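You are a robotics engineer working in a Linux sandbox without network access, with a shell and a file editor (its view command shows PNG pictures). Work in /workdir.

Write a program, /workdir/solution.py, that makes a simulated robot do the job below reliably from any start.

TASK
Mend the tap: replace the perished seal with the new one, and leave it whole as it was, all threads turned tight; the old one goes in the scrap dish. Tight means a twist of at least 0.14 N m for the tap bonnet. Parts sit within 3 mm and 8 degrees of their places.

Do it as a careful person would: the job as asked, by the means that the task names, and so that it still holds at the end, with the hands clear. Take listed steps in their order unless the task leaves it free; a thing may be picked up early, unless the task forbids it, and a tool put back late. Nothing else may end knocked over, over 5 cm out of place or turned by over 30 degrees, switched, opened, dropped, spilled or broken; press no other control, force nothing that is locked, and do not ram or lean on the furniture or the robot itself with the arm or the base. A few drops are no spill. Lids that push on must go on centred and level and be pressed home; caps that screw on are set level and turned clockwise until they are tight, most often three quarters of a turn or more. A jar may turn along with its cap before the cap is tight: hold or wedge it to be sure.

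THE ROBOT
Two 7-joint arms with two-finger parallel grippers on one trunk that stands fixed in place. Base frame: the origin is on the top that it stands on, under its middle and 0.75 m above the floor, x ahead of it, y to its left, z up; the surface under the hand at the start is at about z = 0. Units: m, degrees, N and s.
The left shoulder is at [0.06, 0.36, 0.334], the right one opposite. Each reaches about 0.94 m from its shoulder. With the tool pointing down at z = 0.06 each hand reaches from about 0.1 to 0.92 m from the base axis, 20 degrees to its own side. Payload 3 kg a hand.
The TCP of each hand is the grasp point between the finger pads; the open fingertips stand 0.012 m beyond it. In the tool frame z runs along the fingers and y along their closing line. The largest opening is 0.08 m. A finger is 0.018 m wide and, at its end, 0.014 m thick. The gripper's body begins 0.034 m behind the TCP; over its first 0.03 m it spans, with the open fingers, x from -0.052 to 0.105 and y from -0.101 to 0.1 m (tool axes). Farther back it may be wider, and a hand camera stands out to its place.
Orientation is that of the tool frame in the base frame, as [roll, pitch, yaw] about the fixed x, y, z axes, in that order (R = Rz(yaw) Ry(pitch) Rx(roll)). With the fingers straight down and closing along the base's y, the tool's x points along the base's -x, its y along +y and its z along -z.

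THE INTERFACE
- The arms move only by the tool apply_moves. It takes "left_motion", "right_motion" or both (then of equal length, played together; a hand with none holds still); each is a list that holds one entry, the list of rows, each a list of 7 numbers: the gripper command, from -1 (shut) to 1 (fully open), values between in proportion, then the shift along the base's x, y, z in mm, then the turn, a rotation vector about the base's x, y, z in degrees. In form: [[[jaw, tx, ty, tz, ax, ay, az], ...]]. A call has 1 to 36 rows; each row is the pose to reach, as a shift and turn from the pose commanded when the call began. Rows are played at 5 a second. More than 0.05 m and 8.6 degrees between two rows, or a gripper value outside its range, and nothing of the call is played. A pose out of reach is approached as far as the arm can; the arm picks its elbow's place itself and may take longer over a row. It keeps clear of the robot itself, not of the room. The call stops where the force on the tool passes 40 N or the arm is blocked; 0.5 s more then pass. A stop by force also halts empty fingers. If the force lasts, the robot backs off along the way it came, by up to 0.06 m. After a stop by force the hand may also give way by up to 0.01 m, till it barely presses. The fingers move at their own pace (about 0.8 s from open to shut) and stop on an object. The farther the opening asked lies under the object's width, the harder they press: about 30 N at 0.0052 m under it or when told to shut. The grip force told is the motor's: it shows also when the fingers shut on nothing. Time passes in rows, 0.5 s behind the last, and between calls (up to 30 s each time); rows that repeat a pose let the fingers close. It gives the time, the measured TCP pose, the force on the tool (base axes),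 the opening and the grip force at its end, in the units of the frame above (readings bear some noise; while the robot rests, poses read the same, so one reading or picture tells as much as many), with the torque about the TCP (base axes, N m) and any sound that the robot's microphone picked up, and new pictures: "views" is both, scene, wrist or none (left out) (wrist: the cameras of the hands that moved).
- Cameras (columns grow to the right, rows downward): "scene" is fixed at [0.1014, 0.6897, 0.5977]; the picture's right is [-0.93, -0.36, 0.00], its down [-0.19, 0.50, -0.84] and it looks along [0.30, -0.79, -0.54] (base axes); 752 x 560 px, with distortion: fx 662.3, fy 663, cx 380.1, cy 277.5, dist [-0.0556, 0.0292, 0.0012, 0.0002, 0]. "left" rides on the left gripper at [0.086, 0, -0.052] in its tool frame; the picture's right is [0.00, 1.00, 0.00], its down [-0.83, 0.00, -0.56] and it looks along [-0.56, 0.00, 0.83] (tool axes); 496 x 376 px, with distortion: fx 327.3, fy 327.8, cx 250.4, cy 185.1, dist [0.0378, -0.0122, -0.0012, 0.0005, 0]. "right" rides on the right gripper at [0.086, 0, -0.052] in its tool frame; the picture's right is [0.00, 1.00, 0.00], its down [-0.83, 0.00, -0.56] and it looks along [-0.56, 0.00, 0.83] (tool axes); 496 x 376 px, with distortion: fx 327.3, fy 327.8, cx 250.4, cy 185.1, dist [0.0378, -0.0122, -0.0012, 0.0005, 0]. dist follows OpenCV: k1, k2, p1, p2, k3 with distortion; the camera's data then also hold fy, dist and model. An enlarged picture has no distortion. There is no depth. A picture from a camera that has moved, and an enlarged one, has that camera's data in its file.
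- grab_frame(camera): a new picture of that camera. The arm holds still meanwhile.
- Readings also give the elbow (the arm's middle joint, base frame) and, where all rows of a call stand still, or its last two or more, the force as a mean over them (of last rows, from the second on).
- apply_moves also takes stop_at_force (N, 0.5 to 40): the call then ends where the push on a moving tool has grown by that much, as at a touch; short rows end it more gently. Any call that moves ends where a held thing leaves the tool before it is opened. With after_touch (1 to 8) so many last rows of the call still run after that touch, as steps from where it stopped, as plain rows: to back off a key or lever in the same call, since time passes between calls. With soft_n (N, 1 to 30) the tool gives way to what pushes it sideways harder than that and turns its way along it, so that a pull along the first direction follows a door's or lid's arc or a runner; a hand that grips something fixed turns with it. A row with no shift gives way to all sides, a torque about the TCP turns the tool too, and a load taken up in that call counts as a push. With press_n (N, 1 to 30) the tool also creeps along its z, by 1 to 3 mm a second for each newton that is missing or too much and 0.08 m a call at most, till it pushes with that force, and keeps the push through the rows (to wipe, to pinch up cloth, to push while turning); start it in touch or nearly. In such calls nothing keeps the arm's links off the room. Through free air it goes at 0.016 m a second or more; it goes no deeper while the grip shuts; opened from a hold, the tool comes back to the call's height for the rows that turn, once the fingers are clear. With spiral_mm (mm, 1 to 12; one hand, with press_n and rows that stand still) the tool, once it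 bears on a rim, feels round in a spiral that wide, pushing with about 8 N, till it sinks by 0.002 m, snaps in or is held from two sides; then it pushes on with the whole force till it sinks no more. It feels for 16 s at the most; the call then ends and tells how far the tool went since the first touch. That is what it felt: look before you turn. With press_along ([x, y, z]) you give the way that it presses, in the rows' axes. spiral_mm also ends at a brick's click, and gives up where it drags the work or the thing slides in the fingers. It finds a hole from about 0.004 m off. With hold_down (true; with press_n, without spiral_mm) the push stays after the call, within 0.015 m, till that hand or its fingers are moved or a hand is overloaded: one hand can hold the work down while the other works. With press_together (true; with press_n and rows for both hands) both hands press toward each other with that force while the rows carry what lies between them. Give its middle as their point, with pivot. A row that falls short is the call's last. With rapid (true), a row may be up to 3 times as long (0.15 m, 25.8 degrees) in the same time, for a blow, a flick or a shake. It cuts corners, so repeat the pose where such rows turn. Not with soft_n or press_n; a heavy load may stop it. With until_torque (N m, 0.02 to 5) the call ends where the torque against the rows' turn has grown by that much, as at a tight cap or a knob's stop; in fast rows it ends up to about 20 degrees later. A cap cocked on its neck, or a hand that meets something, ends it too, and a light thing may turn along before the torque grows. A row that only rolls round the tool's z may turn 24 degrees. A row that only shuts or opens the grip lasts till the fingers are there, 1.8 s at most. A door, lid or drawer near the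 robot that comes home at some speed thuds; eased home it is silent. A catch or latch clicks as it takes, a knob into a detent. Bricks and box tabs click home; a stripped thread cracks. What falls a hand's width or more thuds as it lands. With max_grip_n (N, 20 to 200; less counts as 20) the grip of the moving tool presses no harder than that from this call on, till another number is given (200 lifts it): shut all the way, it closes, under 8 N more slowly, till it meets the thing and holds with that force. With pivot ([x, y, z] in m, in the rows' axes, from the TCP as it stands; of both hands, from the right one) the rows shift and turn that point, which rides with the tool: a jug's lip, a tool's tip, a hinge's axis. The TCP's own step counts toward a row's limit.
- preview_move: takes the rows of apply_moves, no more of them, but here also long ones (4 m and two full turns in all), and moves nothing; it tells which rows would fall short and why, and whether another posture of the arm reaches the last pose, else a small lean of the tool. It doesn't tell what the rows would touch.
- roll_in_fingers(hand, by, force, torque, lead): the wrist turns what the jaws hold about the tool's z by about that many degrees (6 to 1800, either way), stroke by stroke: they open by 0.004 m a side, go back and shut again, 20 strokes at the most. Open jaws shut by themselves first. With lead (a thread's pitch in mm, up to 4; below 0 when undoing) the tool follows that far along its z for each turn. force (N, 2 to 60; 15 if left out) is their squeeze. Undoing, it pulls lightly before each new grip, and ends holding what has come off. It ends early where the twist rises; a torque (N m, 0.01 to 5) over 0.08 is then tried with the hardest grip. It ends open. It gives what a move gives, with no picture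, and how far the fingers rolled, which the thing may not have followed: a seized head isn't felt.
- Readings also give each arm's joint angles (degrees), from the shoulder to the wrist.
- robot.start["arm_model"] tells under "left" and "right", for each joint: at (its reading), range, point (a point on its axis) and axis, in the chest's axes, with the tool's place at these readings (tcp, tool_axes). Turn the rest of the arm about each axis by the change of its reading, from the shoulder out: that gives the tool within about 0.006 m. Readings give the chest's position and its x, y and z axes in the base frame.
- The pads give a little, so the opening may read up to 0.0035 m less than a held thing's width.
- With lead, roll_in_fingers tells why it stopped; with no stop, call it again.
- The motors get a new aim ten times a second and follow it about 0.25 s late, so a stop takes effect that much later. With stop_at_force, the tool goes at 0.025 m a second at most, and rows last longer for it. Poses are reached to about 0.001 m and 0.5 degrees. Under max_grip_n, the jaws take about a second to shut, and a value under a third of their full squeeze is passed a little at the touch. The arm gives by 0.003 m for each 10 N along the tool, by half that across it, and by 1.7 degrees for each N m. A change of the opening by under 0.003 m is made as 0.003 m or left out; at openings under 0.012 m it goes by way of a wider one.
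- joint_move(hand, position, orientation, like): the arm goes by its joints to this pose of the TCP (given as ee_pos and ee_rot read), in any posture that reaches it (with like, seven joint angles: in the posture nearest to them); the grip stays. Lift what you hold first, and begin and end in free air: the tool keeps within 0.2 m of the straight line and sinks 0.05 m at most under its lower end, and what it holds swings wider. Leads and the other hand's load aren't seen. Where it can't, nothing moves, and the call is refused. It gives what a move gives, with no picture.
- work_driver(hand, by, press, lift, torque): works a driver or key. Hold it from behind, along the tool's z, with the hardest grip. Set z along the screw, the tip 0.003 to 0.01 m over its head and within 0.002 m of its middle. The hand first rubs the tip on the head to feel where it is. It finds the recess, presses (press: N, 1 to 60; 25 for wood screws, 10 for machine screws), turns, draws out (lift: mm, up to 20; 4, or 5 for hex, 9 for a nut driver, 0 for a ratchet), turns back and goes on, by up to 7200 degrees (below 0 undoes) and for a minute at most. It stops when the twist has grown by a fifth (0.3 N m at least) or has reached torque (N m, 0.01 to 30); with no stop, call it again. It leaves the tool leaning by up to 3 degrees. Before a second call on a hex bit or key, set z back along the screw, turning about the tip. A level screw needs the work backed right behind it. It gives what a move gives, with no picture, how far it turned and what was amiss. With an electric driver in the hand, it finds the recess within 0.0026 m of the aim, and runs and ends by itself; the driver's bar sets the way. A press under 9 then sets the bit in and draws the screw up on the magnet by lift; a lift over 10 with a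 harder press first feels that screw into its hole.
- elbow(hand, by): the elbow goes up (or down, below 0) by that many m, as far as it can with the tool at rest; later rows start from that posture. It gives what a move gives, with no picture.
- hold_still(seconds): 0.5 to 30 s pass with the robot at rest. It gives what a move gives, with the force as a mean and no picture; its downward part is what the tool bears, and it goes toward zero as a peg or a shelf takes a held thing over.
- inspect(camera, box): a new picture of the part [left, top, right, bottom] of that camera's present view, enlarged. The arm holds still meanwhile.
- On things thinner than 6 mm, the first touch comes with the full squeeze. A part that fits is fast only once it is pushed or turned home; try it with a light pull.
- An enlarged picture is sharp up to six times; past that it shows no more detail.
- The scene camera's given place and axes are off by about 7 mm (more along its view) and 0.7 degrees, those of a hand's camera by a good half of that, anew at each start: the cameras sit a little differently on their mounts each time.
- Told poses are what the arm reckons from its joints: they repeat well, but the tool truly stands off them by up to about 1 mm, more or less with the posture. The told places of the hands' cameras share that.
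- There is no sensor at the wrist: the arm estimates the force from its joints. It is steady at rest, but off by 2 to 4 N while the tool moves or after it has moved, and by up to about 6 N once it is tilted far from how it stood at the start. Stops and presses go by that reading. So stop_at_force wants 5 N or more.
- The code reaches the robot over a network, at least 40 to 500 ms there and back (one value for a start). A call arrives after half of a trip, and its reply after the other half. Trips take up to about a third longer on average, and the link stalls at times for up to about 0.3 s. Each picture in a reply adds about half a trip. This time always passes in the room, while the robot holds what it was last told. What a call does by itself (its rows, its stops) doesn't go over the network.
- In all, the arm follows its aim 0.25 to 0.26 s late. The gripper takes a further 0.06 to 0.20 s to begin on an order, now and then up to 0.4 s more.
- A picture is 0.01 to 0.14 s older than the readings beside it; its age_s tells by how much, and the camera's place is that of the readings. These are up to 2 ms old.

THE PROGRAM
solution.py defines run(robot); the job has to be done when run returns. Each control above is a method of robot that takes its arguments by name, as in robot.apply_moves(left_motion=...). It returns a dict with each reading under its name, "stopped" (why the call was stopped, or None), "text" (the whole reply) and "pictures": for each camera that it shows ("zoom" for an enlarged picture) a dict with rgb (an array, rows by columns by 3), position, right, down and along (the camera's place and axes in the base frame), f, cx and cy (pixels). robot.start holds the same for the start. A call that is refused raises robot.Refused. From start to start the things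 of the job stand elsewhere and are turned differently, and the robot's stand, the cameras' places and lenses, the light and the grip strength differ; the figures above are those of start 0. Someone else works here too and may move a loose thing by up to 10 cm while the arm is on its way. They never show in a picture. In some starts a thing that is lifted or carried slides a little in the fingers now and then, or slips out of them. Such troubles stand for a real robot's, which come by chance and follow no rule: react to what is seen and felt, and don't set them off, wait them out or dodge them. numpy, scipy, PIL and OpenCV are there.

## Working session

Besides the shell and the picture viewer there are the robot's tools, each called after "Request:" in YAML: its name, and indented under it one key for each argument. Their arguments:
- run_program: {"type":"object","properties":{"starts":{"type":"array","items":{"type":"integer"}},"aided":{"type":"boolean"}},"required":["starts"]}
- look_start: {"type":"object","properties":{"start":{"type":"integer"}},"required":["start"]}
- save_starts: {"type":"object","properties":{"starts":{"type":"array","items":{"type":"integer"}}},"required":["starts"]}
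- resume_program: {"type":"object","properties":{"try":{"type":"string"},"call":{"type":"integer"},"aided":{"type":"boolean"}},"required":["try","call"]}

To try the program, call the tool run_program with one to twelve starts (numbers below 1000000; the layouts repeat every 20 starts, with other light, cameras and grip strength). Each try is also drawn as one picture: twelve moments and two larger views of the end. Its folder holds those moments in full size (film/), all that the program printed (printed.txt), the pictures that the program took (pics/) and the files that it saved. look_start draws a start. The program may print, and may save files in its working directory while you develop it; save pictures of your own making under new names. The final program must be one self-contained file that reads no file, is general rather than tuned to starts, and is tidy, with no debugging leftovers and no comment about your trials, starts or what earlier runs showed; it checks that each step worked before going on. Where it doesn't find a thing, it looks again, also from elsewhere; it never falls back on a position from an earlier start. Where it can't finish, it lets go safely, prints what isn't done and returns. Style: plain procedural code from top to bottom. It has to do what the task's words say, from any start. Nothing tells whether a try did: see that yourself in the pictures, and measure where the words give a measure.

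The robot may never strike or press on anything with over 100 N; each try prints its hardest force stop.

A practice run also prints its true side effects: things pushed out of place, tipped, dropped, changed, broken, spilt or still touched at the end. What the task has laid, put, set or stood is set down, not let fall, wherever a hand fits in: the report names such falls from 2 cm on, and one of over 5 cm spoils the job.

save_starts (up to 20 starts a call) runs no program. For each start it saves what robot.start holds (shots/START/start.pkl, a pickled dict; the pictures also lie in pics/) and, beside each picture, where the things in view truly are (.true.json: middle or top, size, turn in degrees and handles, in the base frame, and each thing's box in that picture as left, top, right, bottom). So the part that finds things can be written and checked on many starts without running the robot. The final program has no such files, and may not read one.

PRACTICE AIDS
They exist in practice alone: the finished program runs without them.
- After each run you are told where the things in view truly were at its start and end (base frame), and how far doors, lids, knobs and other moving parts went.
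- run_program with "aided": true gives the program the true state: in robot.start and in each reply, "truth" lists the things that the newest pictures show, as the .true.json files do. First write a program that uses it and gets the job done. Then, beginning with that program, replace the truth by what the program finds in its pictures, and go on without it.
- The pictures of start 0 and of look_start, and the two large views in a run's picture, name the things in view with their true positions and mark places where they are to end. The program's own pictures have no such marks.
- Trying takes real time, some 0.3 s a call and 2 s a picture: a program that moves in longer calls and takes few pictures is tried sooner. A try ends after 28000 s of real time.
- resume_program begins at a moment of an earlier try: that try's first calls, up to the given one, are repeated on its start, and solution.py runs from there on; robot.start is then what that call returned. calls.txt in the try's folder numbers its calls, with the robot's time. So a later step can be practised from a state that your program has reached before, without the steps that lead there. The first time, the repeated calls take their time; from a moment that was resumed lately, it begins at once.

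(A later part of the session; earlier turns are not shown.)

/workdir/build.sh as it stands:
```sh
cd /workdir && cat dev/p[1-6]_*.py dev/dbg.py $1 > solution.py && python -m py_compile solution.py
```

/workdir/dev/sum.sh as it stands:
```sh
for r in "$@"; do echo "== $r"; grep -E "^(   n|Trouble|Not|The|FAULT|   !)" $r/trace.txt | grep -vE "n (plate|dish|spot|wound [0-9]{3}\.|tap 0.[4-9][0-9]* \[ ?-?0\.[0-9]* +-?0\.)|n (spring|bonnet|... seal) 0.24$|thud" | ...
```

```bash
cd /workdir; cat dev/p5_plan.py dev/p6_job.py
```

```text
# ---------------------------------------------------------------- planning

# The fingertips, the fingers, the gripper's body, the box on its back, its camera (two) and the wrist in the tool frame:
# x from and to, half of y (the fingers' grows with the opening), z from and to, and the room that each should have.
BOXES = np.array([(-9, 9, 14, -10, 12, 5), (-11, 11, 25, -34, -10, 6),
                  (-22, 22, 101, -110, -34, 12), (-52, -22, 16, -110, -45, 10),
                  (65, 89, 16, -60, -43, 10), (30, 106, 16, -110, -57, 12), (-65, 65, 65, -300, -100, 30)]) / 1000
TAP = np.vstack([lattice([0.044, 0.05], np.linspace(-0.033, 0.033, 10), np.linspace(0.021, 0.093, 10)),
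                 ring(0.008, np.linspace(0.02, 0.075, 9), 8) @ turn(Y, 90).T + 0.068 * Z, ring(0.007, [0.034, 0.042], 8),
                 ring(0.013, [0.05, 0.093], 12), ring(0.018, [0.057, 0.069, 0.081], 16)])
POLE = np.vstack([ring(0.05, np.linspace(0, 0.6, 21), 12), ring(0.05, [0.05, 0.08, 0.11], 12) + 0.05 * X])
SHOULDER = np.vstack([ring(0.11, np.linspace(0, 0.21, 8)), *(ring(0.09, np.linspace(0.24, 0.42, 7), 16) + y * Y for y in (-0.045, 0.045))])
TOO_HARD = 25


def rest(hand):
    return np.array([0.42, SIDE[hand] * 0.47, 0.42]), downward(0)


def handiest(p):
    return max(HANDS, key=lambda hand: posture(hand, at_height(p, 0.1), downward(middle_yaw(hand, p)))[1])


def obstacles(but=None):
    """Points on all that stands about, but for one part."""
    points = [POLE, world["tap"] + TAP @ world["plate"][1].T, world["bumps"][::2]]
    points += [SHOULDER + arm["model"]["point"][0] for arm in arms.values()]
    points += [world[name][0] + rim_of(name, inward)[:, :3] @ world[name][1].T for name in RIMS for inward in (0, 0.004)]
    points += [world["fence"] + (0.5 * z, 0, z) for z in np.linspace(0, 0.265, 14)]
    return np.vstack(points + [skin(name, *pose) for name, pose in world["parts"].items() if name != but])


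def bounds(gap):
    half = BOXES[:, 2] + gap / 2 * (np.arange(len(BOXES)) < 2)
    return np.column_stack([BOXES[:, 0], -half, BOXES[:, 3]]), np.column_stack([BOXES[:, 1], half, BOXES[:, 4]])


def clearances(points, p, frame, gap):
    """How near the points come to each of the gripper's boxes."""
    low, high = bounds(gap)
    local = (points - p) @ frame
    local = local[(np.abs(local[:, :2]) < 0.16).all(1) & (local[:, 2] < 0.04), None]
    gaps = np.maximum(low - local, local - high)
    return (np.linalg.norm(np.maximum(gaps, 0), axis=-1) + np.minimum(gaps.max(-1), 0)).min(0, initial=0.1)


def pinch(shares):
    """The cost of having only these shares of the room that one should have."""
    return np.sum(10 * np.maximum(1 - shares, 0) ** 3 + 0.2 * np.maximum(1 - shares / 3, 0))


def strain(hand, points, p, frame, gap, spare=0.0):
    """How hard a pose is: near 0 with room all round and the joints far from their limits, 10 where something touches."""
    low, high = bounds(gap)
    corners = p + (low[:, None] + (high - low)[:, None] * lattice([0, 1], [0, 1], [0, 1])) @ frame.T
    over_floor = (corners[..., 2] - floor_at(corners)).min(1) + 0.003
    cost = pinch((np.minimum(clearances(points, p, frame, gap), over_floor) - spare) / BOXES[:, 5])
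    return cost + (pinch(posture(hand, p, frame)[1] / 20) if cost < TOO_HARD else 0)


def route(hand, end):
    """Poses that take a hand and its load to a pose: straight if that is clear, else over the top or by way of the middle."""
    arm, points = arms[hand], obstacles()
    start, tree, best = arm["aim"], cKDTree(points), (np.inf, None)

    def cost(pose):
        load = skin(arm["held"]["name"], *carried(arm["held"], *pose)) if arm["held"] else pose[0]
        return strain(hand, points, *pose, max(arm["gap"], arm["opening"]), 0.012) + pinch(np.min(tree.query(load)[0]) / 0.025)

    top, enough = max(start[0][2], end[0][2]), max(cost(start), cost(end)) + 0.4
    for via in ([], [(np.array([0.35, 0, 0.27]), downward(-SIDE[hand] * 30))]):
        for z in (0, 0.24) if via else (0, min(top, 0.24), min(top + 0.04, 0.28), 0.24):
            stops = [start, (at_height(start[0], max(start[0][2], z)), start[1]), *via, (at_height(end[0], max(end[0][2], z)), end[1]), end]
            poses = [pose for a, b in zip(stops, stops[1:]) for pose in line(hand, a, b, 0.025 if arm["held"] else 0.04)]
            best = min(best, (max(map(cost, poses)), poses), key=lambda way: way[0])
            if best[0] < enough:
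                return best[1]
    return best[1]


def grasp_of(name, pose, p, frame, kind, cost):
    """A grasp at this tool pose, with the opening that it needs and how the part then sits in the tool."""
    points = skin(name, *pose)
    local = (points - p) @ frame
    beyond = np.maximum(np.abs(local[:, 0]) - 0.011, local[:, 2] - 0.013)
    between = local[beyond <= max(beyond.min(), 0), 1]
    p = p + frame[:, 1] * (between.max() + between.min()) / 2
    cost += pinch(clearances(points, p, frame, 0)[2:] / 0.003) + pinch((0.08 - np.ptp(between)) / 0.012)
    cost += TOO_HARD * (beyond.min() > -0.005)
    return {"name": name, "pose": (p, frame), "p": (pose[0] - p) @ frame, "frame": frame.T @ pose[1], "kind": kind, "cost": cost,
            "width": np.ptp(between), "gap": min(np.ptp(between) + 0.016, 0.08)}


def grasps(name):
    """The ways to take a part. The kinds: straight from above, slanting, across a lying part, and loose for just moving it."""
    part, (foot, frame) = PARTS[name], world["parts"][name]
    if tilt_of(frame) < 45:
        for lean in [0] if on_tap((foot, frame)) else [0, 20, -20, 40]:
            for spin in range(0, 360, 180 if name == "bonnet" else 15):
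                yield grasp_of(name, (foot, frame), foot + part["grip"] * frame[:, 2], frame @ downward(spin, lean),
                               ("slanting" if lean else "straight", lean), abs(lean) / 100)
        return
    for foot, frame in [(foot, frame)] + [(foot + part["height"] * frame[:, 2], frame @ turn(X, 180))] * (name == "spring"):
        for spin, lean in product(range(0, 360, 15), (50, 40, 20, 0, -25, -33)):
            tool = downward(heading(frame[:, 2]) + spin, lean)
            for (rank, along), rise in product(enumerate(part["holds"]), (0, 0.008, 0.016)):
                p, across = foot + along * frame[:, 2] + rise * Z, spin % 180 == 0 and not rise
                p[2] = max(p[2], floor_at(p) + 0.0015 - 0.012 * tool[2, 2] + 0.009 * abs(tool[2, 0]))
                if across or rise < 0.01 or (name == "bonnet" and not rank):
                    yield grasp_of(name, (foot, frame), p, tool, ("across", lean, spin, along) if across else ("loose", lean),
                                   0.7 * rank + abs(lean) / 100 + 2 * (not across) + 3 * abs(np.sin(np.radians(2 * spin))) + 150 * rise)


def free_spots(points, hands):
    """A few clear places on the tray that these hands reach, each with its cost."""
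    cells = GRID[::6, ::6].reshape(-1, 3)
    cells = cells[(inset("tray", cells) > 0.03) & (floor_at(cells) == TRAY_Z)]
    low, tall = (cKDTree(points[points[:, 2] > z, :2]).query(cells[:, :2])[0] for z in (0, 0.035))
    reach = np.min([apart(cells, arms[hand]["model"]["point"][0]) for hand in hands], 0)
    costs = 4 * np.maximum(1 - np.array([low / 0.045, tall / 0.12, (reach - 0.26) / 0.1]), 0).sum(0) + 3 * apart(cells, world["tap"])
    spots = []
    for _ in range(6):
        spots.append((cells[costs.argmin()], costs.min()))
        costs = costs + 10 * (apart(cells, spots[-1][0]) < 0.045)
    return spots


def balked(hand, p, frame):
    """A cost for poses like those that have already failed."""
    return 3 * sum(hand == who and np.linalg.norm(p - q) < 0.02 and np.linalg.norm(frame - f) < 0.6 for who, q, f in world["balked"])


def placing(hand, held, points, spots, attitude):
    """The cost and the tool pose of the easiest way to set a held part on one of the spots, tilted as this frame is."""
    name, tree, best = held["name"], cKDTree(points), (np.inf, None)
    centre = at_height(middle(name, (0, attitude)), skin(name, 0, attitude)[:, 2].min())
    for spot, base in spots:
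        for yaw in range(0, 360, 15):
            foot, frame = spot - turn(Z, yaw) @ centre, turn(Z, yaw) @ attitude
            tool = frame @ held["frame"].T
            p = foot - tool @ held["p"]
            cost = base + balked(hand, p, tool) + abs(wrap(yaw_of(tool) - yaw_of(held["pose"][1]))) / 1000
            if cost < best[0]:
                cost += strain(hand, points, p, tool, held["gap"]) + pinch(posture(hand, p - 0.05 * tool[:, 2], tool)[1] / 15)
            if cost < best[0] and not on_tap((foot, frame)):
                cost += pinch(tree.query(skin(name, foot, frame))[0].min() / 0.01)
            if cost < best[0] and tilt_of(frame) > 45 and name != "old seal":
                cost += min(6, *(strain(hand, points, spot + 0.018 * Z, downward(heading(frame[:, 2]) + spin, lean), 0.04)
                                 for spin, lean in ((0, 45), (180, -33))))
            best = min(best, (cost, (p, tool)), key=lambda option: option[0])
    return best


def destination(hand, held, goal, points, limit=np.inf):
    """Where a hand had best take a part that is to reach a goal: the cost, the tool pose and the name of that place."""
    name, kind, attitude = held["name"], held["kind"][0], held["pose"][1] @ held["frame"]
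    upright, tilt = kind in ("straight", "slanting"), tilt_of(attitude)
    level = np.eye(3) if upright else attitude
    spots = free_spots(points, {hand, handiest(world["dish"][0] if goal == "dish" else world["tap"])})
    ways = [(0 if goal == "tray" else 5 if upright else 11, "tray", spots, level)]
    if goal == "tap" and kind == "straight" and (name != "bonnet" or hand == handiest(world["tap"])):
        ways.append((0, "tap", [(at_height(world["tap"], PARTS[name]["seat"] + 0.035), 0)], level))
    if goal == "tap" and kind == "across":
        ways += [(4 + left / 8, "tray", spots, turn(unit(np.cross(attitude[:, 2], Z)), tilt - left) @ attitude) for left in (6, 14)]
    if goal == "dish":
        p, frame = world["dish"]
        ways.append((0, "dish", [(at_height(p + y * frame[:, 1], DISH_Z), 30 * abs(y)) for y in (0, -0.022, 0.022)], level))
    best = (limit, None, None)
    for extra, place, where, frame in sorted(ways, key=lambda way: way[0]):
        if extra < best[0] and tilt_of(-frame @ held["frame"].T) < 60:
            cost, pose = placing(hand, held, points, where, frame)
            best = min(best, (cost + extra, pose, place), key=lambda option: option[0])
    return best


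def plan(name, goal):
    """The hand and the grasp for the easiest next move that brings a part nearer to its goal."""
    points, options = obstacles(name), {}
    in_tap = on_tap(world["parts"][name])
    for grasp in grasps(name):
        for hand in [handiest(world["tap"])] if in_tap and name == "bonnet" else HANDS:
            p, frame = grasp["pose"]
            cost = grasp["cost"] + balked(hand, p, frame) + 0.6 * (hand != world["hand"])
            cost += abs(wrap(yaw_of(frame) - yaw_of(arms[hand]["frame"]))) / 1000
            so_far = options.get((hand, grasp["kind"]), [TOO_HARD])[0]
            for lift in (0.035 * in_tap, 0.05):
                cost += strain(hand, points, p - lift * frame[:, 2], frame, grasp["gap"]) if cost < so_far else 0
            if cost < so_far:
                options[hand, grasp["kind"]] = cost, hand, grasp
    best = (TOO_HARD + 10, None, None)
    for cost, hand, grasp in sorted(options.values(), key=lambda option: option[0]):
        further, pose, place = destination(hand, grasp, goal, points, best[0] - cost)
        if pose is not None:
            best = cost + further, hand, grasp
            chosen = hand, grasp["kind"], cost, further, place
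    if best[1] is None:
        raise RuntimeError(f"no hand fits round the {name}")
    note("plan", *chosen)
    return best[1:]


def viewpoint(hand, target, yaw):
    """A pose over a point, turned near this yaw if that is easy, from which the hand's camera has it in plain view."""
    points, best = obstacles(), (np.inf, None)
    tree = cKDTree(world["tap"] + TAP @ world["plate"][1].T)
    for rise in (0.07, 0.1, 0.13):
        for swing in range(-180, 180, 15):
            p, frame = target + rise * Z, downward(yaw + swing)
            ray = np.linspace(target, p + frame @ arms[hand]["mount"][0], 20)[3:]
            cost = 20 * rise + abs(swing) / 300 + 0.3 * pinch(tree.query(ray)[0].min() / 0.025) * (target[2] < 0.08)
            if cost < best[0]:
                cost += strain(hand, points, p, frame, arms[hand]["gap"], 0.008) + balked(hand, p, frame)
            best = min(best, (cost, (p, frame)), key=lambda option: option[0])
    return best[1]


# ---------------------------------------------------------------- looking round

def twisted(hand):
    return np.abs(arms[hand]["joints"][[0, 2, 4]]).max() > 100


def park(robot, hand):
    """Take a hand aside, and unwind its arm there if it has become twisted."""
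    arm = arms[hand]
    if np.linalg.norm(arm["p"] - rest(hand)[0]) > 0.02:
        play(robot, hand, route(hand, rest(hand)))
    if twisted(hand):
        take_in(robot.joint_move(hand=hand, position=arm["p"].tolist(), orientation=[180, 0, 180], like=posture(hand, *rest(hand))[0].tolist()))
        arm["aim"] = arm["p"], arm["frame"]


def travel(robot, hand, p, frame):
    """Get the other hand out of the way and take this one to a pose."""
    park(robot, OTHER[hand])
    if twisted(hand) and not arms[hand]["held"]:
        park(robot, hand)
    world.update(hand=hand, trying=(hand, p, frame))
    play(robot, hand, route(hand, (p, frame)))


def survey(robot):
    """Look down on the bench with both hands, from another place each time. Returns the two views."""
    for _ in range(3):
        x, y = ((0.375, 0.17), (0.45, 0.2), (0.33, 0.22))[world["surveys"] % 3]
        world["surveys"] += 1
        for hand in sorted(HANDS, key=lambda hand: SIDE[hand] * arms[hand]["p"][1]):
            arms[hand]["gap"] = 0.08
            play(robot, hand, route(hand, (np.array([x, SIDE[hand] * y, 0.53]), downward(0, 30))))
        views = [wide(robot, hand) for hand in HANDS]
        for view in views:
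            if "calibrated" not in arms[view["hand"]]:
                calibrate(view)
        if read_bench(views):
            return views
    raise RuntimeError("the tray, the tap or the dish is not to be seen")


def look_at(robot, hand, name, yaw):
    """Go over a part and see just how it stands."""
    for _ in range(3):
        centre = middle(name, world["parts"][name])
        arms[hand]["gap"] = 0.06
        travel(robot, hand, *viewpoint(hand, centre, yaw))
        view = zoom(robot, hand, centre, 0.035 + PARTS[name]["height"] / 4)
        if name in world["seated"]:
            find_tap(view)
            if name == "bonnet" or shows_seated(view, name):
                return
            world["seated"].remove(name)
        pose = sight([view], name, centre)[1]
        if pose is None:
            world["misses"].append((name, centre))
            raise RuntimeError(f"the {name} is not where it was")
        world["parts"][name] = pose
        if np.linalg.norm(middle(name, pose) - centre) < 0.012:
            return


def candidates(robot, views, name):
    """Places on the bench where the overhead views hint at a part, those near its last place first."""
    last = world["last"].get(name, world["tap"])
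    tiles = world["tray"][0] + lattice([-0.08, 0.08], [-0.22, 0, 0.22], [0]) @ world["tray"][1].T
    tiles = [at_height(last, 0), *tiles[np.argsort(apart(tiles, last))]]
    tried = []
    for tile in [None] * (name != "spring") + tiles:
        for view in views:
            view = view if tile is None else zoom(robot, view["hand"], tile, 0.11)
            places = [on_level(view, pixel, 0.02) for pixel in marks(view, name)]
            for p in [p for p in places if inset("tray", p) > -0.16 and p[0] < np.interp(p[1], *world["fence"].T[1::-1])][:5]:
                if all(apart(p, q) > 0.02 for q in tried):
                    tried.append(p)
                    yield p


def seek(robot, name):
    """Find a part whose place is not known: in the tap if it was last right over that, else anywhere on the bench."""
    last = world["last"].get(name)
    if name != "bonnet" and last is not None and apart(last, world["tap"]) < 0.05:
        hand, centre = handiest(world["tap"]), at_height(world["tap"], 0.098)
        arms[hand]["gap"] = 0.06
        travel(robot, hand, *viewpoint(hand, centre, yaw_of(arms[hand]["frame"])))
        view = zoom(robot, hand, centre, 0.045)
        find_tap(view)
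        if shows_seated(view, name):
            world["seated"].add(name)
            set_tap(world["tap"])
            return
    best = (0, None)
    for count, p in enumerate(candidates(robot, survey(robot), name)):
        score, pose = sight([zoom(robot, hand, p, 0.06) for hand in HANDS], name, p)
        if pose is not None:
            score -= 0.08 * sum(who == name and apart(q, middle(name, pose)) < 0.02 for who, q in world["misses"])
            best = max(best, (score, pose), key=lambda found: found[0])
        if best[0] > 0.35 - 0.004 * count:
            break
    if best[1] is None:
        raise RuntimeError(f"the {name} is not to be seen")
    world["parts"][name] = best[1]


def get_bearings(robot):
    """Find the bench's things and the tap's handle, and true up the cameras on the bonnet."""
    for hand in HANDS:
        shift(robot, hand, max(0.33 - arms[hand]["p"][2], 0) * Z, 0.03)
    views = survey(robot)
    world["seated"] = {"bonnet", "spring", "old seal"}
    set_tap(world["tap"])
    look_at(robot, handiest(world["tap"]), "bonnet", 0)
    pose = world["parts"]["bonnet"]
    for view in views:
        true_up(view, BONNET, *pose)
    read_bench(views)
    world["parts"]["bonnet"] = pose
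    world.update(handle=heading(pose[1][:, 0]), wound=THREAD)
    for p in candidates(robot, views, "new seal"):
        world["parts"]["new seal"] = at_height(p, floor_at(p)), np.eye(3)
        break


# ---------------------------------------------------------------- the bonnet's thread

# The thread's length in degrees, its lead, and a twist that is safely over the 0.14 N m asked for.
THREAD, LEAD, TIGHT = 1080, 0.002, 0.21


def wrist_angle(hand):
    return wrap(yaw_of(arms[hand]["frame"]) - middle_yaw(hand, world["tap"]))


def roll(robot, hand, by, lead=0.0, pace=20, **options):
    p, frame = arms[hand]["aim"]
    angles = np.linspace(0, by, int(abs(by) / pace) + 2)[1:]
    play(robot, hand, [(p + lead * angle / 360 * Z, turn(Z, angle) @ frame) for angle in angles], **options)


def wind(robot, hand, by, **options):
    """Turn the gripped bonnet clockwise along its thread, and count how far it went."""
    before = wrist_angle(hand)
    roll(robot, hand, -by, LEAD, **options)
    world["wound"] += before - wrist_angle(hand)


def ungrip(robot, hand):
    """Let go of the handle. Returns the clockwise twist that the hand had on it."""
    before = arms[hand]["torque"][2]
    jaws(robot, hand, 0.036)
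    return before - arms[hand]["torque"][2]


def regrip(robot, hand, by, force):
    """Turn the open hand and take the handle again."""
    arm, bonnet = arms[hand], PARTS["bonnet"]
    frame = downward(yaw_of(arm["frame"]) + by)
    z = bonnet["seat"] + bonnet["grip"] + LEAD * np.clip(THREAD - world["wound"], 0, THREAD) / 360
    roll(robot, hand, by)
    go(robot, hand, at_height(world["tap"], z), frame)
    jaws(robot, hand, 0, soft_n=4, max_grip_n=force)
    if not 0.006 < arm["opening"] < 0.012:
        raise RuntimeError("the fingers are not on the handle")


def holds_fast(robot, hand):
    """Try the gripped bonnet with a light pull."""
    pose = arms[hand]["aim"]
    fast = shift(robot, hand, 0.005 * Z, 0.0015, stop_at_force=7)
    if fast:
        go(robot, hand, *pose)
    return fast


def unscrew(robot, hand):
    for _ in range(14):
        if world["wound"] < -15 and not holds_fast(robot, hand):
            return
        if wrist_angle(hand) > 70:
            ungrip(robot, hand)
            regrip(robot, hand, -180, 40)
        wind(robot, hand, -min(90 - wrist_angle(hand), world["wound"] + 25 if world["wound"] > -15 else 180))
    raise RuntimeError("the bonnet does not come off")


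def screw_down(robot, hand):
    """Press the bonnet onto its thread and turn it till it is tight, with a grip so light that it cannot overdo it."""
    world["wound"] = 0
    while world["wound"] < 200:
        wind(robot, hand, wrist_angle(hand) + 90, pace=15, press_n=6)
        ungrip(robot, hand)
        regrip(robot, hand, 180, 20)
    if not holds_fast(robot, hand):
        world["wound"] = 0
        shift(robot, hand, -0.005 * Z, 0.002)
        raise RuntimeError("the bonnet's thread did not catch")
    for _ in range(25):
        if world["wound"] < THREAD - 25:
            wind(robot, hand, min(wrist_angle(hand) + 90, THREAD - 15 - world["wound"]), until_torque=0.4)
        if world["wound"] >= THREAD - 25:
            wind(robot, hand, max(THREAD - world["wound"], 0) + 6, pace=2)
        twist = ungrip(robot, hand)
        note("wound", world["wound"], twist)
        if twist > TIGHT and world["wound"] > THREAD:
            return
        if twist > 2 * TIGHT:
            break
        regrip(robot, hand, 180 * (wrist_angle(hand) < -80), 20)
    raise RuntimeError("the bonnet did not come tight at the end of its thread")


# ---------------------------------------------------------------- moving the parts

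def pick(robot, hand, grasp):
    arm, name, (p, frame) = arms[hand], grasp["name"], grasp["pose"]
    in_tap = on_tap(world["parts"][name])
    arm["gap"] = grasp["gap"]
    travel(robot, hand, p - 0.045 * frame[:, 2], frame)
    world["trying"] = hand, p, frame
    go(robot, hand, p, frame, 0.004, stop_at_force=8)
    if np.linalg.norm(arm["p"] - p) > 0.003:
        raise RuntimeError(f"the fingers met something on their way to the {name}")
    jaws(robot, hand, 0, max_grip_n=20 if name == "old seal" else 40, **({"soft_n": 4} if in_tap else {}))
    least = 0.004 if grasp["kind"][0] == "loose" else 0.75 * grasp["width"] - 0.0015
    if not least < arm["opening"] < grasp["width"] + 0.003:
        world["misses"].append((name, p))
        raise RuntimeError(f"the fingers did not close on the {name}")
    world["seated"].discard(name)
    if in_tap and name == "bonnet":
        unscrew(robot, hand)
    del world["parts"][name]
    arm["held"] = {**grasp, "pose": (arm["p"], arm["frame"])}
    shift(robot, hand, -0.06 * frame[:, 2])


def release(robot, hand):
    """Open the fingers and draw back."""
    arm = arms[hand]
    arm["held"] = None
    jaws(robot, hand, max(arm["gap"], arm["opening"] + 0.016 * (arm["gap"] == 0)))
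    shift(robot, hand, -0.045 * arm["frame"][:, 2])


def set_down(robot, hand, p, frame):
    """Lower the held part to this tool pose, till it touches, and let go."""
    arm, held = arms[hand], arms[hand]["held"]
    world["trying"] = hand, p, frame
    if not go(robot, hand, p + 0.012 * Z, frame, 0.005, stop_at_force=8):
        go(robot, hand, p - 0.003 * Z, frame, 0.0015, stop_at_force=5)
    note("set", 1000 * (arm["p"] - p))
    if arm["p"][2] > p[2] + 0.012:
        raise RuntimeError(f"something is in the way of the {held['name']}")
    world["parts"][held["name"]] = carried(held, p, frame)
    release(robot, hand)


def insert(robot, hand):
    """Lower the held part into the tap; where it meets a rim too early, feel for the way in or try a little to the side."""
    arm, held = arms[hand], arms[hand]["held"]
    name = held["name"]
    clear, home, leeway = {"new seal": (0.101, NECK_Z, 0.005), "spring": (0.128, 0.087, 0.0045), "bonnet": (0.128, 0.087, 0.0035)}[name]
    find_tap(zoom(robot, hand, at_height(world["tap"], 0.09), 0.04))
    for x, y in ((0, 0), (1.5, 0), (-1.5, 0), (0, 1.2), (0, -1.2), (3, 0), (-3, 0), (2, 1), (-2, -1), (2, -1), (-2, 1), (4.5, 0), (-4.5, 0)):
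        if name == "bonnet":
            check_hold(robot, hand)
        frame = turn(Z, heading(arm["aim"][1] @ held["frame"][:, 0])) @ held["frame"].T
        p = world["tap"] + frame @ (np.array([x, y, 0]) / 1000 - held["p"])
        go(robot, hand, p + clear * Z, frame, 0.008)
        go(robot, hand, p + (home - 0.004) * Z, frame, 0.0016, stop_at_force=6)
        note("insert", x, y, 1000 * (arm["p"] - p - home * Z))
        if name == "new seal" and arm["p"][2] - p[2] > home + leeway:
            play(robot, hand, [arm["aim"]] * 3, press_n=8, spiral_mm=4)
            note("spiral", 1000 * (arm["p"] - p - home * Z))
        if arm["p"][2] - p[2] < home + leeway:
            return
        shift(robot, hand, (p[2] + clear + 0.005 - arm["p"][2]) * Z, 0.008)
    raise RuntimeError(f"the {name} does not go into the tap")


def put(robot, hand, goal):
    """Take the held part to its goal, or to a spot on the tray from which it can go on."""
    held = arms[hand]["held"]
    name = held["name"]
    for _ in range(4):
        _, (p, frame), place = destination(hand, held, goal, obstacles())
        if place == "tap" and name == "bonnet":
            centre = middle_yaw(hand, p) + 40
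            frame = downward(centre + wrap(world["handle"] - centre, 180))
        travel(robot, hand, p + 0.045 * Z, frame)
        if place == "tap":
            insert(robot, hand)
            arms[hand]["held"], world["last"][name] = None, p
            if name == "bonnet":
                screw_down(robot, hand)
            world["seated"].add(name)
            set_tap(world["tap"])
            return release(robot, hand)
        view, before = wide(robot, hand), world["dish"]
        if place == "dish" and not find_rim([view], "dish", before[0], heading(before[1][:, 0]) + np.arange(-9, 10, 3)):
            raise RuntimeError("the dish is not where it was")
        patch = at_height(middle(name, carried(held, p, frame)), 0) + np.vstack([ring(r, TRAY_Z) for r in (0.005, 0.012, 0.02)])
        green = coloured(sample(view, patch), "green").mean()
        note("spot", green, apart(world["dish"][0], before[0]))
        if place == "tray" and held["kind"][0] == "straight" and green < 0.7:
            world["bumps"] = np.vstack([world["bumps"], patch + 0.04 * Z])
        elif apart(world["dish"][0], before[0]) < 0.008:
            return set_down(robot, hand, p, frame)
    raise RuntimeError(f"there is no clear place for the {name}")


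def let_go(robot):
    """After a trouble, set down what the working hand still holds and get it clear."""
    hand = world["hand"]
    for _ in range(3):
        try:
            if arms[hand]["held"]:
                shift(robot, hand, 0.04 * Z)
                put(robot, hand, "tray")
            elif arms[hand]["p"][2] < 0.16:
                release(robot, hand)
            return park(robot, hand)
        except (RuntimeError, robot.Refused) as trouble:
            print("Trouble:", trouble)
            world["balked"].append(world["trying"])


def is_at(name, goal):
    pose = world["parts"][name]
    if goal == "dish":
        return inset("dish", skin(name, *pose)).min() > 0
    return name in world["seated"] if goal == "tap" else not on_tap(pose)


def bring(robot, name, goal):
    """Bring a part to the tray, the dish or the tap, in as many moves as that takes. False if it did not get there."""
    for _ in range(12):
        try:
            if name not in world["parts"]:
                seek(robot, name)
            if is_at(name, goal):
                return True
            hand, grasp = plan(name, goal)
            look_at(robot, hand, name, yaw_of(grasp["pose"][1]))
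            hand, grasp = plan(name, goal)
            pick(robot, hand, grasp)
            put(robot, hand, goal)
            look_at(robot, hand, name, yaw_of(arms[hand]["frame"]))
        except (RuntimeError, robot.Refused) as trouble:
            print("Trouble:", trouble)
            world["balked"].append(world["trying"])
            let_go(robot)
            world["seated"].discard(name)
            if name in world["parts"]:
                world["last"][name] = middle(name, world["parts"].pop(name))
    return False


def run(robot):
    steps = [("bonnet", "tray", "take the bonnet off"), ("spring", "tray", "take the spring out"),
             ("old seal", "dish", "put the perished seal in the scrap dish"), ("new seal", "tap", "fit the new seal"),
             ("spring", "tap", "put the spring back"), ("bonnet", "tap", "screw the bonnet on tight")]
    begin(robot)
    try:
        get_bearings(robot)
        while steps and bring(robot, *steps[0][:2]):
            steps.pop(0)
        for hand in (world["hand"], OTHER[world["hand"]]):
            park(robot, hand)
    except (RuntimeError, robot.Refused) as trouble:
        print("Trouble:", trouble)
    print("Not done: " + "; ".join(step[2] for step in steps) if steps else "The tap is mended.")
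```

```bash
cd /workdir; cp solution.py /workdir/dev/clean_029.py; cat dev/dbg.py; cat dev/show.py; ls runs/029_start23 runs/029_start23/pics | head -80; cat runs/029_start23/printed.txt
```

```text
# ======== development only
import pickle as _pk, time as _tm, copy as _cp
class Spy:
    def __init__(s, robot):
        s.r = robot; s.start = robot.start; s.Refused = robot.Refused; s.log = []; s.n = 0; s.t0=_tm.time()
    def __getattr__(s, name):
        f = getattr(s.r, name)
        def call(**kw):
            import inspect as _in
            r = f(**kw); s.n += 1
            who = '/'.join(fr.function for fr in _in.stack(0)[1:9][::-1] if fr.function not in ('_run_module_as_main','_run_code','job','run','main','<module>','play','_run','<dictcomp>','<listcomp>'))
            s.log.append(dict(n=s.n, name=name, who=who, kw=kw, reply={k:({c:dict(p) for c,p in v.items()} if k=='pictures' else v) for k,v in r.items()}, arms=_cp.deepcopy({h:{k:v for k,v in a.items() if k not in('model','views')} for h,a in arms.items()}), world=_cp.deepcopy(world) if r.get('pictures') else None))
            if r.get('truth'): TRUE.update({t['name']: t for t in r['truth']})
            hs = [h for h in HANDS if h+'_motion' in kw or kw.get('hand')==h]
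            if 'time' in r and hs:
                for h in hs:
                    print(f"#{s.n} {r['time']:.0f}s {who} {h[0]}", r[h+'_ee_pos'], r[h+'_ee_rot'], 'F', r[h+'_ft_force'], 'Tz', r[h+'_wrist_torque'][2], 'o', r[h+'_opening'], r[h+'_grasp_force'], 'j', [round(a) for a in r[h+'_joint angles']], 'STOP' if r['stopped'] else '')
                extra = [l[:300] for l in r['text'].split('\n') if not l.startswith(('left_','right_','chest','time','truth','head pan','stops so far')) and 'joints allow' not in l and 'changed by as much' not in l]
                if extra: print('   !', extra)
            elif r.get('pictures'): print(f'#{s.n} {who} {name}', kw.get('camera'))
            elif name=='preview_move': print(f"#{s.n} preview", r['text'][:300].replace('\n',' | '))
            return r
        return call
    def save(s):
        for e in s.log:
            for p in e['reply'].get('pictures', {}).values():
                p['png'] = cv2.imencode('.png', p.pop('rgb'))[1]
        _pk.dump(dict(start=s.start, log=s.log), open('log.pkl','wb'))
        print('real s', round(_tm.time()-s.t0), 'cpu', round(_tm.process_time()))
TRUE = {}
def note(*a):
    print('   n', *[np.round(x, 4 if np.abs(x).max() < 0.05 else 2) if isinstance(x, (float, np.floating, np.ndarray)) else x for x in a])
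_run = run
def run(robot):
    s = Spy(robot)
    TRUE.update({t['name']: t for t in robot.start.get('truth', [])})
    import io, sys, contextlib
    buf = io.StringIO()
    try:
        with contextlib.redirect_stdout(buf):
            _run(s)
    finally:
        open('trace.txt','w').write(buf.getvalue())
        print('\n'.join([l for l in buf.getvalue().split('\n') if l and not l.startswith(('#','   '))][-3:])[-260:])
        s.save()
from lib import *
import sys
run=sys.argv[1]; ns=[int(a) for a in sys.argv[2:]]
d=load(run); ims=[]
pics=[e for e in d['log'] if e['reply'].get('pictures')]
if not ns:
    for e in pics: print(e['n'], e['who'], e['kw'].get('camera'))
    sys.exit()
for i,e in enumerate(pics):
    if e['n'] in ns:
        v=restore(d,e)
        nxt=[x for x in pics[i+1:] if x['n']>e['n']+2]
        w=nxt[0]['world'] if nxt else e['world']
        ims.append(draw(v,[(PARTS[n]['shape'],*pose,(255,0,255)) for n,pose in w['parts'].items() if n not in w['seated']],label=f"{e['n']}"))
tile(ims,min(3,len(ims)),'show.png',1.0 if len(ims)>2 else 1.4)
runs/029_start23:
calls.txt
film
film.png
pics
printed.txt
solution.py

runs/029_start23/pics:
000_left.json
000_left.png
000_right.json
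000_right.png
000_scene.json
000_scene.png
006_left.json
006_left.png
007_right.json
007_right.png
011_zoom.json
011_zoom.png
014_zoom.json
014_zoom.png
065_right.json
065_right.png
072_zoom.json
072_zoom.png
075_zoom.json
075_zoom.png
082_right.json
082_right.png
090_zoom.json
090_zoom.png
092_zoom.json
092_zoom.png
100_right.json
100_right.png
107_zoom.json
107_zoom.png
111_zoom.json
111_zoom.png
119_zoom.json
119_zoom.png
126_zoom.json
126_zoom.png
130_zoom.json
130_zoom.png
137_zoom.json
137_zoom.png
144_zoom.json
144_zoom.png
146_zoom.json
146_zoom.png
153_zoom.json
153_zoom.png
154_zoom.json
154_zoom.png
159_zoom.json
159_zoom.png
163_zoom.json
163_zoom.png
168_zoom.json
168_zoom.png
172_zoom.json
172_zoom.png
176_zoom.json
176_zoom.png
181_zoom.json
181_zoom.png
185_zoom.json
185_zoom.png
189_zoom.json
189_zoom.png
194_zoom.json
194_zoom.png
198_zoom.json
198_zoom.png
202_zoom.json
202_zoom.png
207_zoom.json
Trouble: the bonnet does not go into the tap
Trouble: the bonnet slipped out of the fingers
Trouble: the bonnet is not to be seen
Trouble: something is in the way of the bonnet
Trouble: the bonnet slipped out of the fingers
Not done: screw the bonnet on tight
```

```bash
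cd /workdir; cut -c1-170 runs/029_start23/calls.txt | sed -n 100,200p
```

```text
100 204.3 s apply_moves
101 204.3 s inspect
102 207.9 s apply_moves
103 211.4 s apply_moves
104 213.2 s apply_moves
105 215.1 s apply_moves
106 218.0 s apply_moves
107 218.0 s inspect
108 220.1 s apply_moves
109 227.8 s apply_moves
110 229.1 s apply_moves
111 230.7 s apply_moves
112 232.3 s apply_moves
113 232.3 s inspect
114 234.8 s apply_moves
115 234.9 s inspect
116 236.8 s apply_moves
117 240.3 s apply_moves
118 242.1 s apply_moves
119 244.0 s apply_moves
120 247.1 s apply_moves
121 247.1 s inspect
122 247.3 s inspect
123 249.1 s apply_moves
124 253.7 s apply_moves
125 255.2 s apply_moves
126 255.2 s inspect
127 256.0 s apply_moves
128 260.4 s apply_moves
129 262.0 s apply_moves
130 262.0 s inspect
131 262.8 s apply_moves
132 266.4 s apply_moves
133 267.6 s apply_moves
134 267.6 s inspect
135 268.4 s apply_moves
136 272.2 s apply_moves
137 273.6 s apply_moves
138 273.6 s inspect
139 274.4 s apply_moves
140 278.3 s apply_moves
141 279.6 s apply_moves
142 279.7 s inspect
143 280.5 s apply_moves
144 283.8 s apply_moves
145 285.0 s apply_moves
146 285.0 s inspect
147 286.0 s apply_moves
148 289.7 s apply_moves
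149 290.8 s apply_moves
150 290.9 s inspect
151 291.9 s apply_moves
152 295.2 s apply_moves
153 296.4 s apply_moves
154 296.4 s inspect
155 297.4 s apply_moves
156 301.4 s apply_moves
157 302.7 s apply_moves
158 302.8 s inspect
159 303.9 s apply_moves
160 307.0 s apply_moves
161 308.1 s apply_moves
162 308.2 s inspect
163 309.2 s apply_moves
164 312.4 s apply_moves
165 313.6 s apply_moves
166 313.6 s inspect
167 314.6 s apply_moves
168 317.8 s apply_moves
169 318.9 s apply_moves
170 319.0 s inspect
171 320.0 s apply_moves
172 323.2 s apply_moves
173 324.4 s apply_moves
174 325.9 s apply_moves
175 329.1 s apply_moves
176 329.2 s grab_frame
177 331.6 s apply_moves
178 331.7 s grab_frame
179 334.9 s apply_moves
180 336.0 s apply_moves
181 337.5 s apply_moves
182 343.2 s apply_moves
183 346.4 s apply_moves
184 349.9 s apply_moves
185 350.0 s grab_frame
186 350.1 s grab_frame
187 351.5 s inspect
188 351.6 s inspect
189 353.3 s inspect
190 353.4 s inspect
191 353.5 s inspect
192 353.5 s inspect
193 353.6 s inspect
194 353.7 s inspect
195 353.8 s inspect
196 353.8 s inspect
197 353.9 s inspect
198 354.0 s inspect
199 354.1 s inspect
200 354.1 s inspect
```

```bash
cd /workdir; sh build.sh; export OMP_NUM_THREADS=1; python - <<'E'
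import cv2, numpy as np, glob
fs=[f'runs/029_start23/pics/{n}_zoom.png' for n in ('144','146','153','154','159','163','168','172','207')]
ims=[cv2.imread(f) for f in fs]
for im,f in zip(ims,fs): cv2.putText(im,f[-12:-9],(5,20),0,0.7,(255,0,255),2)
print([i.shape for i in ims])
ims=[cv2.resize(i,(496,376)) for i in ims]
cv2.imwrite('pics/s23a.png',np.vstack([np.hstack(ims[i:i+3]) for i in (0,3,6)]))
E
```

```text
[(375, 496, 3), (375, 496, 3), (375, 496, 3), (375, 496, 3), (375, 496, 3), (375, 496, 3), (375, 496, 3), (375, 496, 3), (375, 496, 3)]
```

View /workdir/pics/s23a.png

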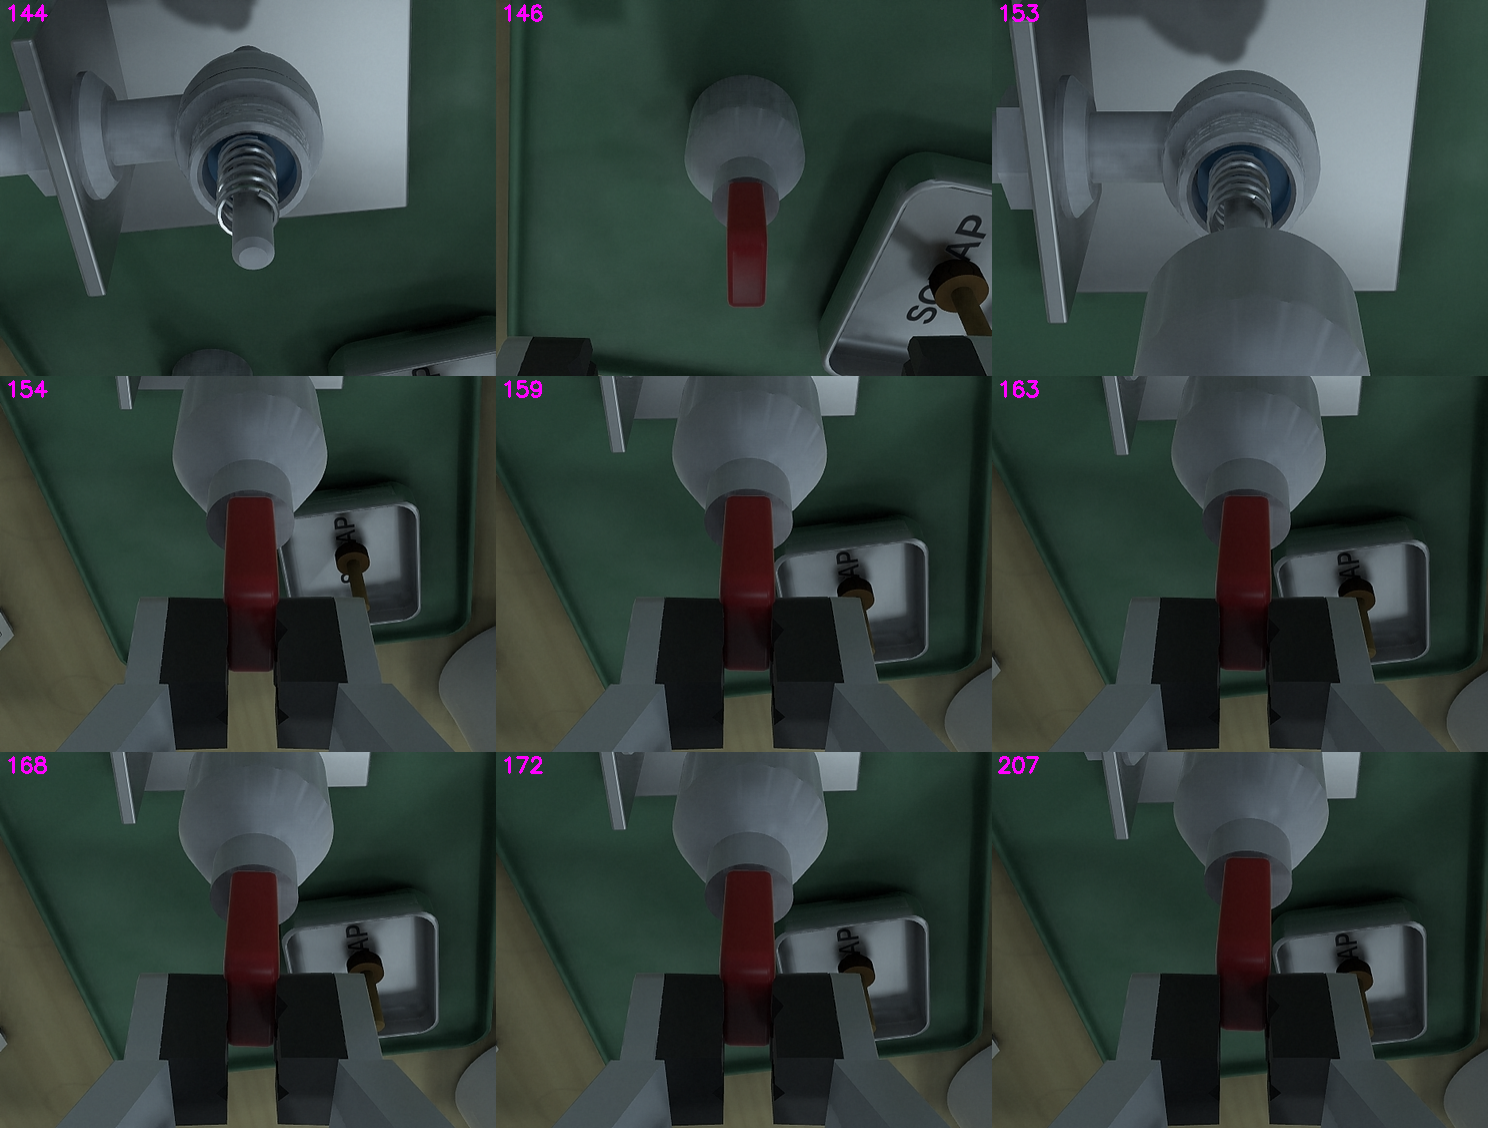

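Request:
run_program:
  starts: [23,31]
  aided: true

```text
start 23: the program ran to its end; ended at 616 s after 245 calls; force stops 0; side effects: pressed on wally- with the arm or base; picture: runs/030_start23/film.png
truly, at the start (base frame, m): tap stand middle [0.234, 0.003, 0.049], turned -99.0 degrees; new seal middle [0.156, -0.141, 0.028], turned -98.0 degrees; tap bonnet middle [0.227, 0.004, 0.117], turned -99.0 degrees; tap scrap top [0.192, 0.2, 0.009], turned -89.0 degrees; tap leaflet middle [0.523, 0.041, 0.133], turned -89.0 degrees; tap kit tray middle [0.241, 0.031, 0.007], turned -89.0 degrees
truly, at the end (base frame, m): tap stand middle [0.234, 0.004, 0.049], turned -99.0 degrees; new seal middle [0.227, 0.004, 0.098], turned -97.0 degrees; tap spring middle [0.226, 0.005, 0.098], turned -96.0 degrees; tap bonnet middle [0.226, 0.005, 0.117], turned -100.0 degrees; perished seal middle [0.191, 0.199, 0.032], turned 35.0 degrees; tap scrap top [0.192, 0.2, 0.009], turned -89.0 degrees
Trouble: the left hand did not get through
Trouble: the left hand did not get through
The tap is mended.
real s 876 cpu 59

start 31: the program ran to its end; ended at 382 s after 182 calls; force stops 0; side effects: none; picture: runs/030_start31/film.png
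truly, at the start (base frame, m): tap stand middle [0.321, 0.088, 0.049], turned -103.0 degrees; new seal middle [0.193, -0.154, 0.028], turned -178.0 degrees; tap bonnet middle [0.313, 0.09, 0.117], turned -103.0 degrees; tap scrap top [0.257, 0.25, 0.009], turned -91.0 degrees; tap leaflet middle [0.551, 0.014, 0.133], turned -86.0 degrees; scrap dish middle [0.257, 0.25, 0.016], turned -91.0 degrees
truly, at the end (base frame, m): tap stand middle [0.321, 0.088, 0.049], turned -103.0 degrees; new seal middle [0.313, 0.091, 0.098], turned -178.0 degrees; tap spring middle [0.313, 0.091, 0.098], turned -132.0 degrees; tap bonnet middle [0.314, 0.09, 0.117], turned -105.0 degrees; perished seal middle [0.258, 0.251, 0.032], turned -43.0 degrees; tap scrap top [0.258, 0.251, 0.009], turned -91.0 degrees
Trouble: the fingers did not close on the spring
The tap is mended.
real s 583 cpu 19
```

```bash
cd /workdir; W=5000 sh dev/sum.sh runs/030_start23 runs/030_start31
```

```text
== runs/030_start23
tap 0.56 [ 6.79 -0.57]|plan right (straight, 0) 0.36 0.56 tray|plan right (straight, 0) 0.28 0.53 tray|set [0.2 0.4 0.4]|bonnet 0.55|plan right (straight, 0) 0.37 2.03 tray|seated 0.73|plan right (straight, 0) 0.37 2.04 tray|Trouble: the spring slipped out of the fingers|spring 0.56|plan right (straight, 0) 0.3 0.91 dish|seated 0.63 1.0 0.62 0.12|plan right (straight, 0) 0.3 0.91 dish|set [0.22 0.47 0.4 ]|old seal 0.7|plan left (straight, 0) 0.99 0.32 tap|new seal 0.7|plan left (straight, 0) 0.44 0.32 tap|insert 0 0 [ 0.76 -0.25 0. ]|seated 0.54 0.0 0.5 0.0|plan right (across, 0, 180, 0.018) 1.49 14.59 tray|spring 0.64|plan right (across, 0, 180, 0.018) 0.82 14.59 tray|set [0.2 0.43 1.19]|spring 0.66|plan right (across, -33, 180, 0.018) 1.37 9.93 tray|spring 0.65|plan right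 (across, -33, 180, 0.018) 1.37 9.93 tray| ! [stopped in row 9 (right hand): the held thing left the tool; the commanded pose is now the measured one]|Trouble: the spring slipped out of the fingers|spring 0.64|plan left (across, -25, 180, 0.018) 1.63 9.93 tray|spring 0.64|plan left (across, -25, 180, 0.018) 0.88 9.88 tray| ! [stopped in row 7 (left hand): the held thing left the tool; the commanded pose is now the measured one]|Trouble: the spring slipped out of the fingers| ! [left hand out of reach, approached as far as the arm can: row 5 (row 5: the arm would meet the other arm; |Trouble: the left hand did not get through| ! [left hand out of reach, approached as far as the arm can: row 1 (row 1: the arm would meet the other arm; |Trouble: the left hand did not get through| ! [left hand out of reach, approached as far as the arm can: row 1 (row 1: the arm would meet the other arm; |Trouble: the left hand did not get through|spring 0.71|plan left (straight, 0) 0.34 0.41 tap| ! [the left wrist leant on something, up to 106 N, hardest press of base, trunk or arm so far: 105 N, stopped| ! [the left wrist leant on something, up to 8 N, hardest press of base, trunk or arm so far: 105 N]|spring 0.66|plan left (straight, 0) 0.29 0.41 tap| ! [hardest press of base, trunk or arm so far: 105 N]|insert 0 0 [ 0.13 -0.13 -0.5 ]| ! [hardest press of base, trunk or arm so far: 105 N]|seated 0.62|plan right (straight, 0) 0.78 0.25 tap| ! [hardest press of base, trunk or arm so far: 105 N]| ! [the left wrist leant on something, up to 911 N, hardest press of base, trunk or arm so far: 906 N, stopped| ! [hardest press of base, trunk or arm so far: 906 N]|bonnet 0.57|plan right (straight, 0) 0.07 0.25 tap| ! [hardest press of base, trunk or arm so far: 906 N]| ! [the left wrist leant on something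, up to 17 N, hardest press of base, trunk or arm so far: 906 N]| ! [hardest press of base, trunk or arm so far: 906 N]|hold 0.45 [-0.01 0.06 -0.32]| ! [hardest press of base, trunk or arm so far: 906 N]|insert 0 0 [-0.3 0.35 0.12]| ! [hardest press of base, trunk or arm so far: 906 N]|wound 1085.0 0.39| ! [hardest press of base, trunk or arm so far: 906 N]|The tap is mended.|

== runs/030_start31
tap 0.5 [-0.27 1. ]|plan right (straight, 0) 0.21 0.46 tray|plan right (straight, 0) 0.13 0.46 tray|set [-0.2 0.1 -0.1]|bonnet 0.6|plan right (straight, 0) 0.2 0.86 tray|seated 0.64|plan right (straight, 0) 0.2 0.86 tray|set [ 0. -0.2 0.2]|spring 0.65|plan right (straight, 0) 0.13 0.24 dish|seated 0.54 1.0 0.62 0.12|plan right (straight, 0) 0.13 0.24 dish|set [0.1 0.32 0. ]|old seal 0.7|plan left (straight, 0) 0.89 0.84 tap|new seal 0.67|plan left (straight, 0) 0.32 0.84 tap|insert 0 0 [-0.42 -0.16 -0. ]|seated 0.55 0.0 0.54 0.0|plan left (straight, 0) 0.33 0.93 tap|spring 0.67|plan left (straight, 0) 0.29 0.93 tap|Trouble: the fingers did not close on the spring|spring 0.67|plan left (straight, 0) 0.15 0.93 tap|spring 0.69|plan left (straight, 0) 0.17 0.93 tap|insert 0 0 [-0.12 0.22 -0.9 ]|seated 0.46|plan right (straight, 0) 0.69 0.08 tap|bonnet 0.6|plan right (straight, 0) 0.0208 0.08 tap|hold 0.44 [ 0.09 -0.32 -0.68]|insert 0 0 [-0.26 -0.64 0.48]|wound 1084.6 0.61|The tap is mended.|
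```

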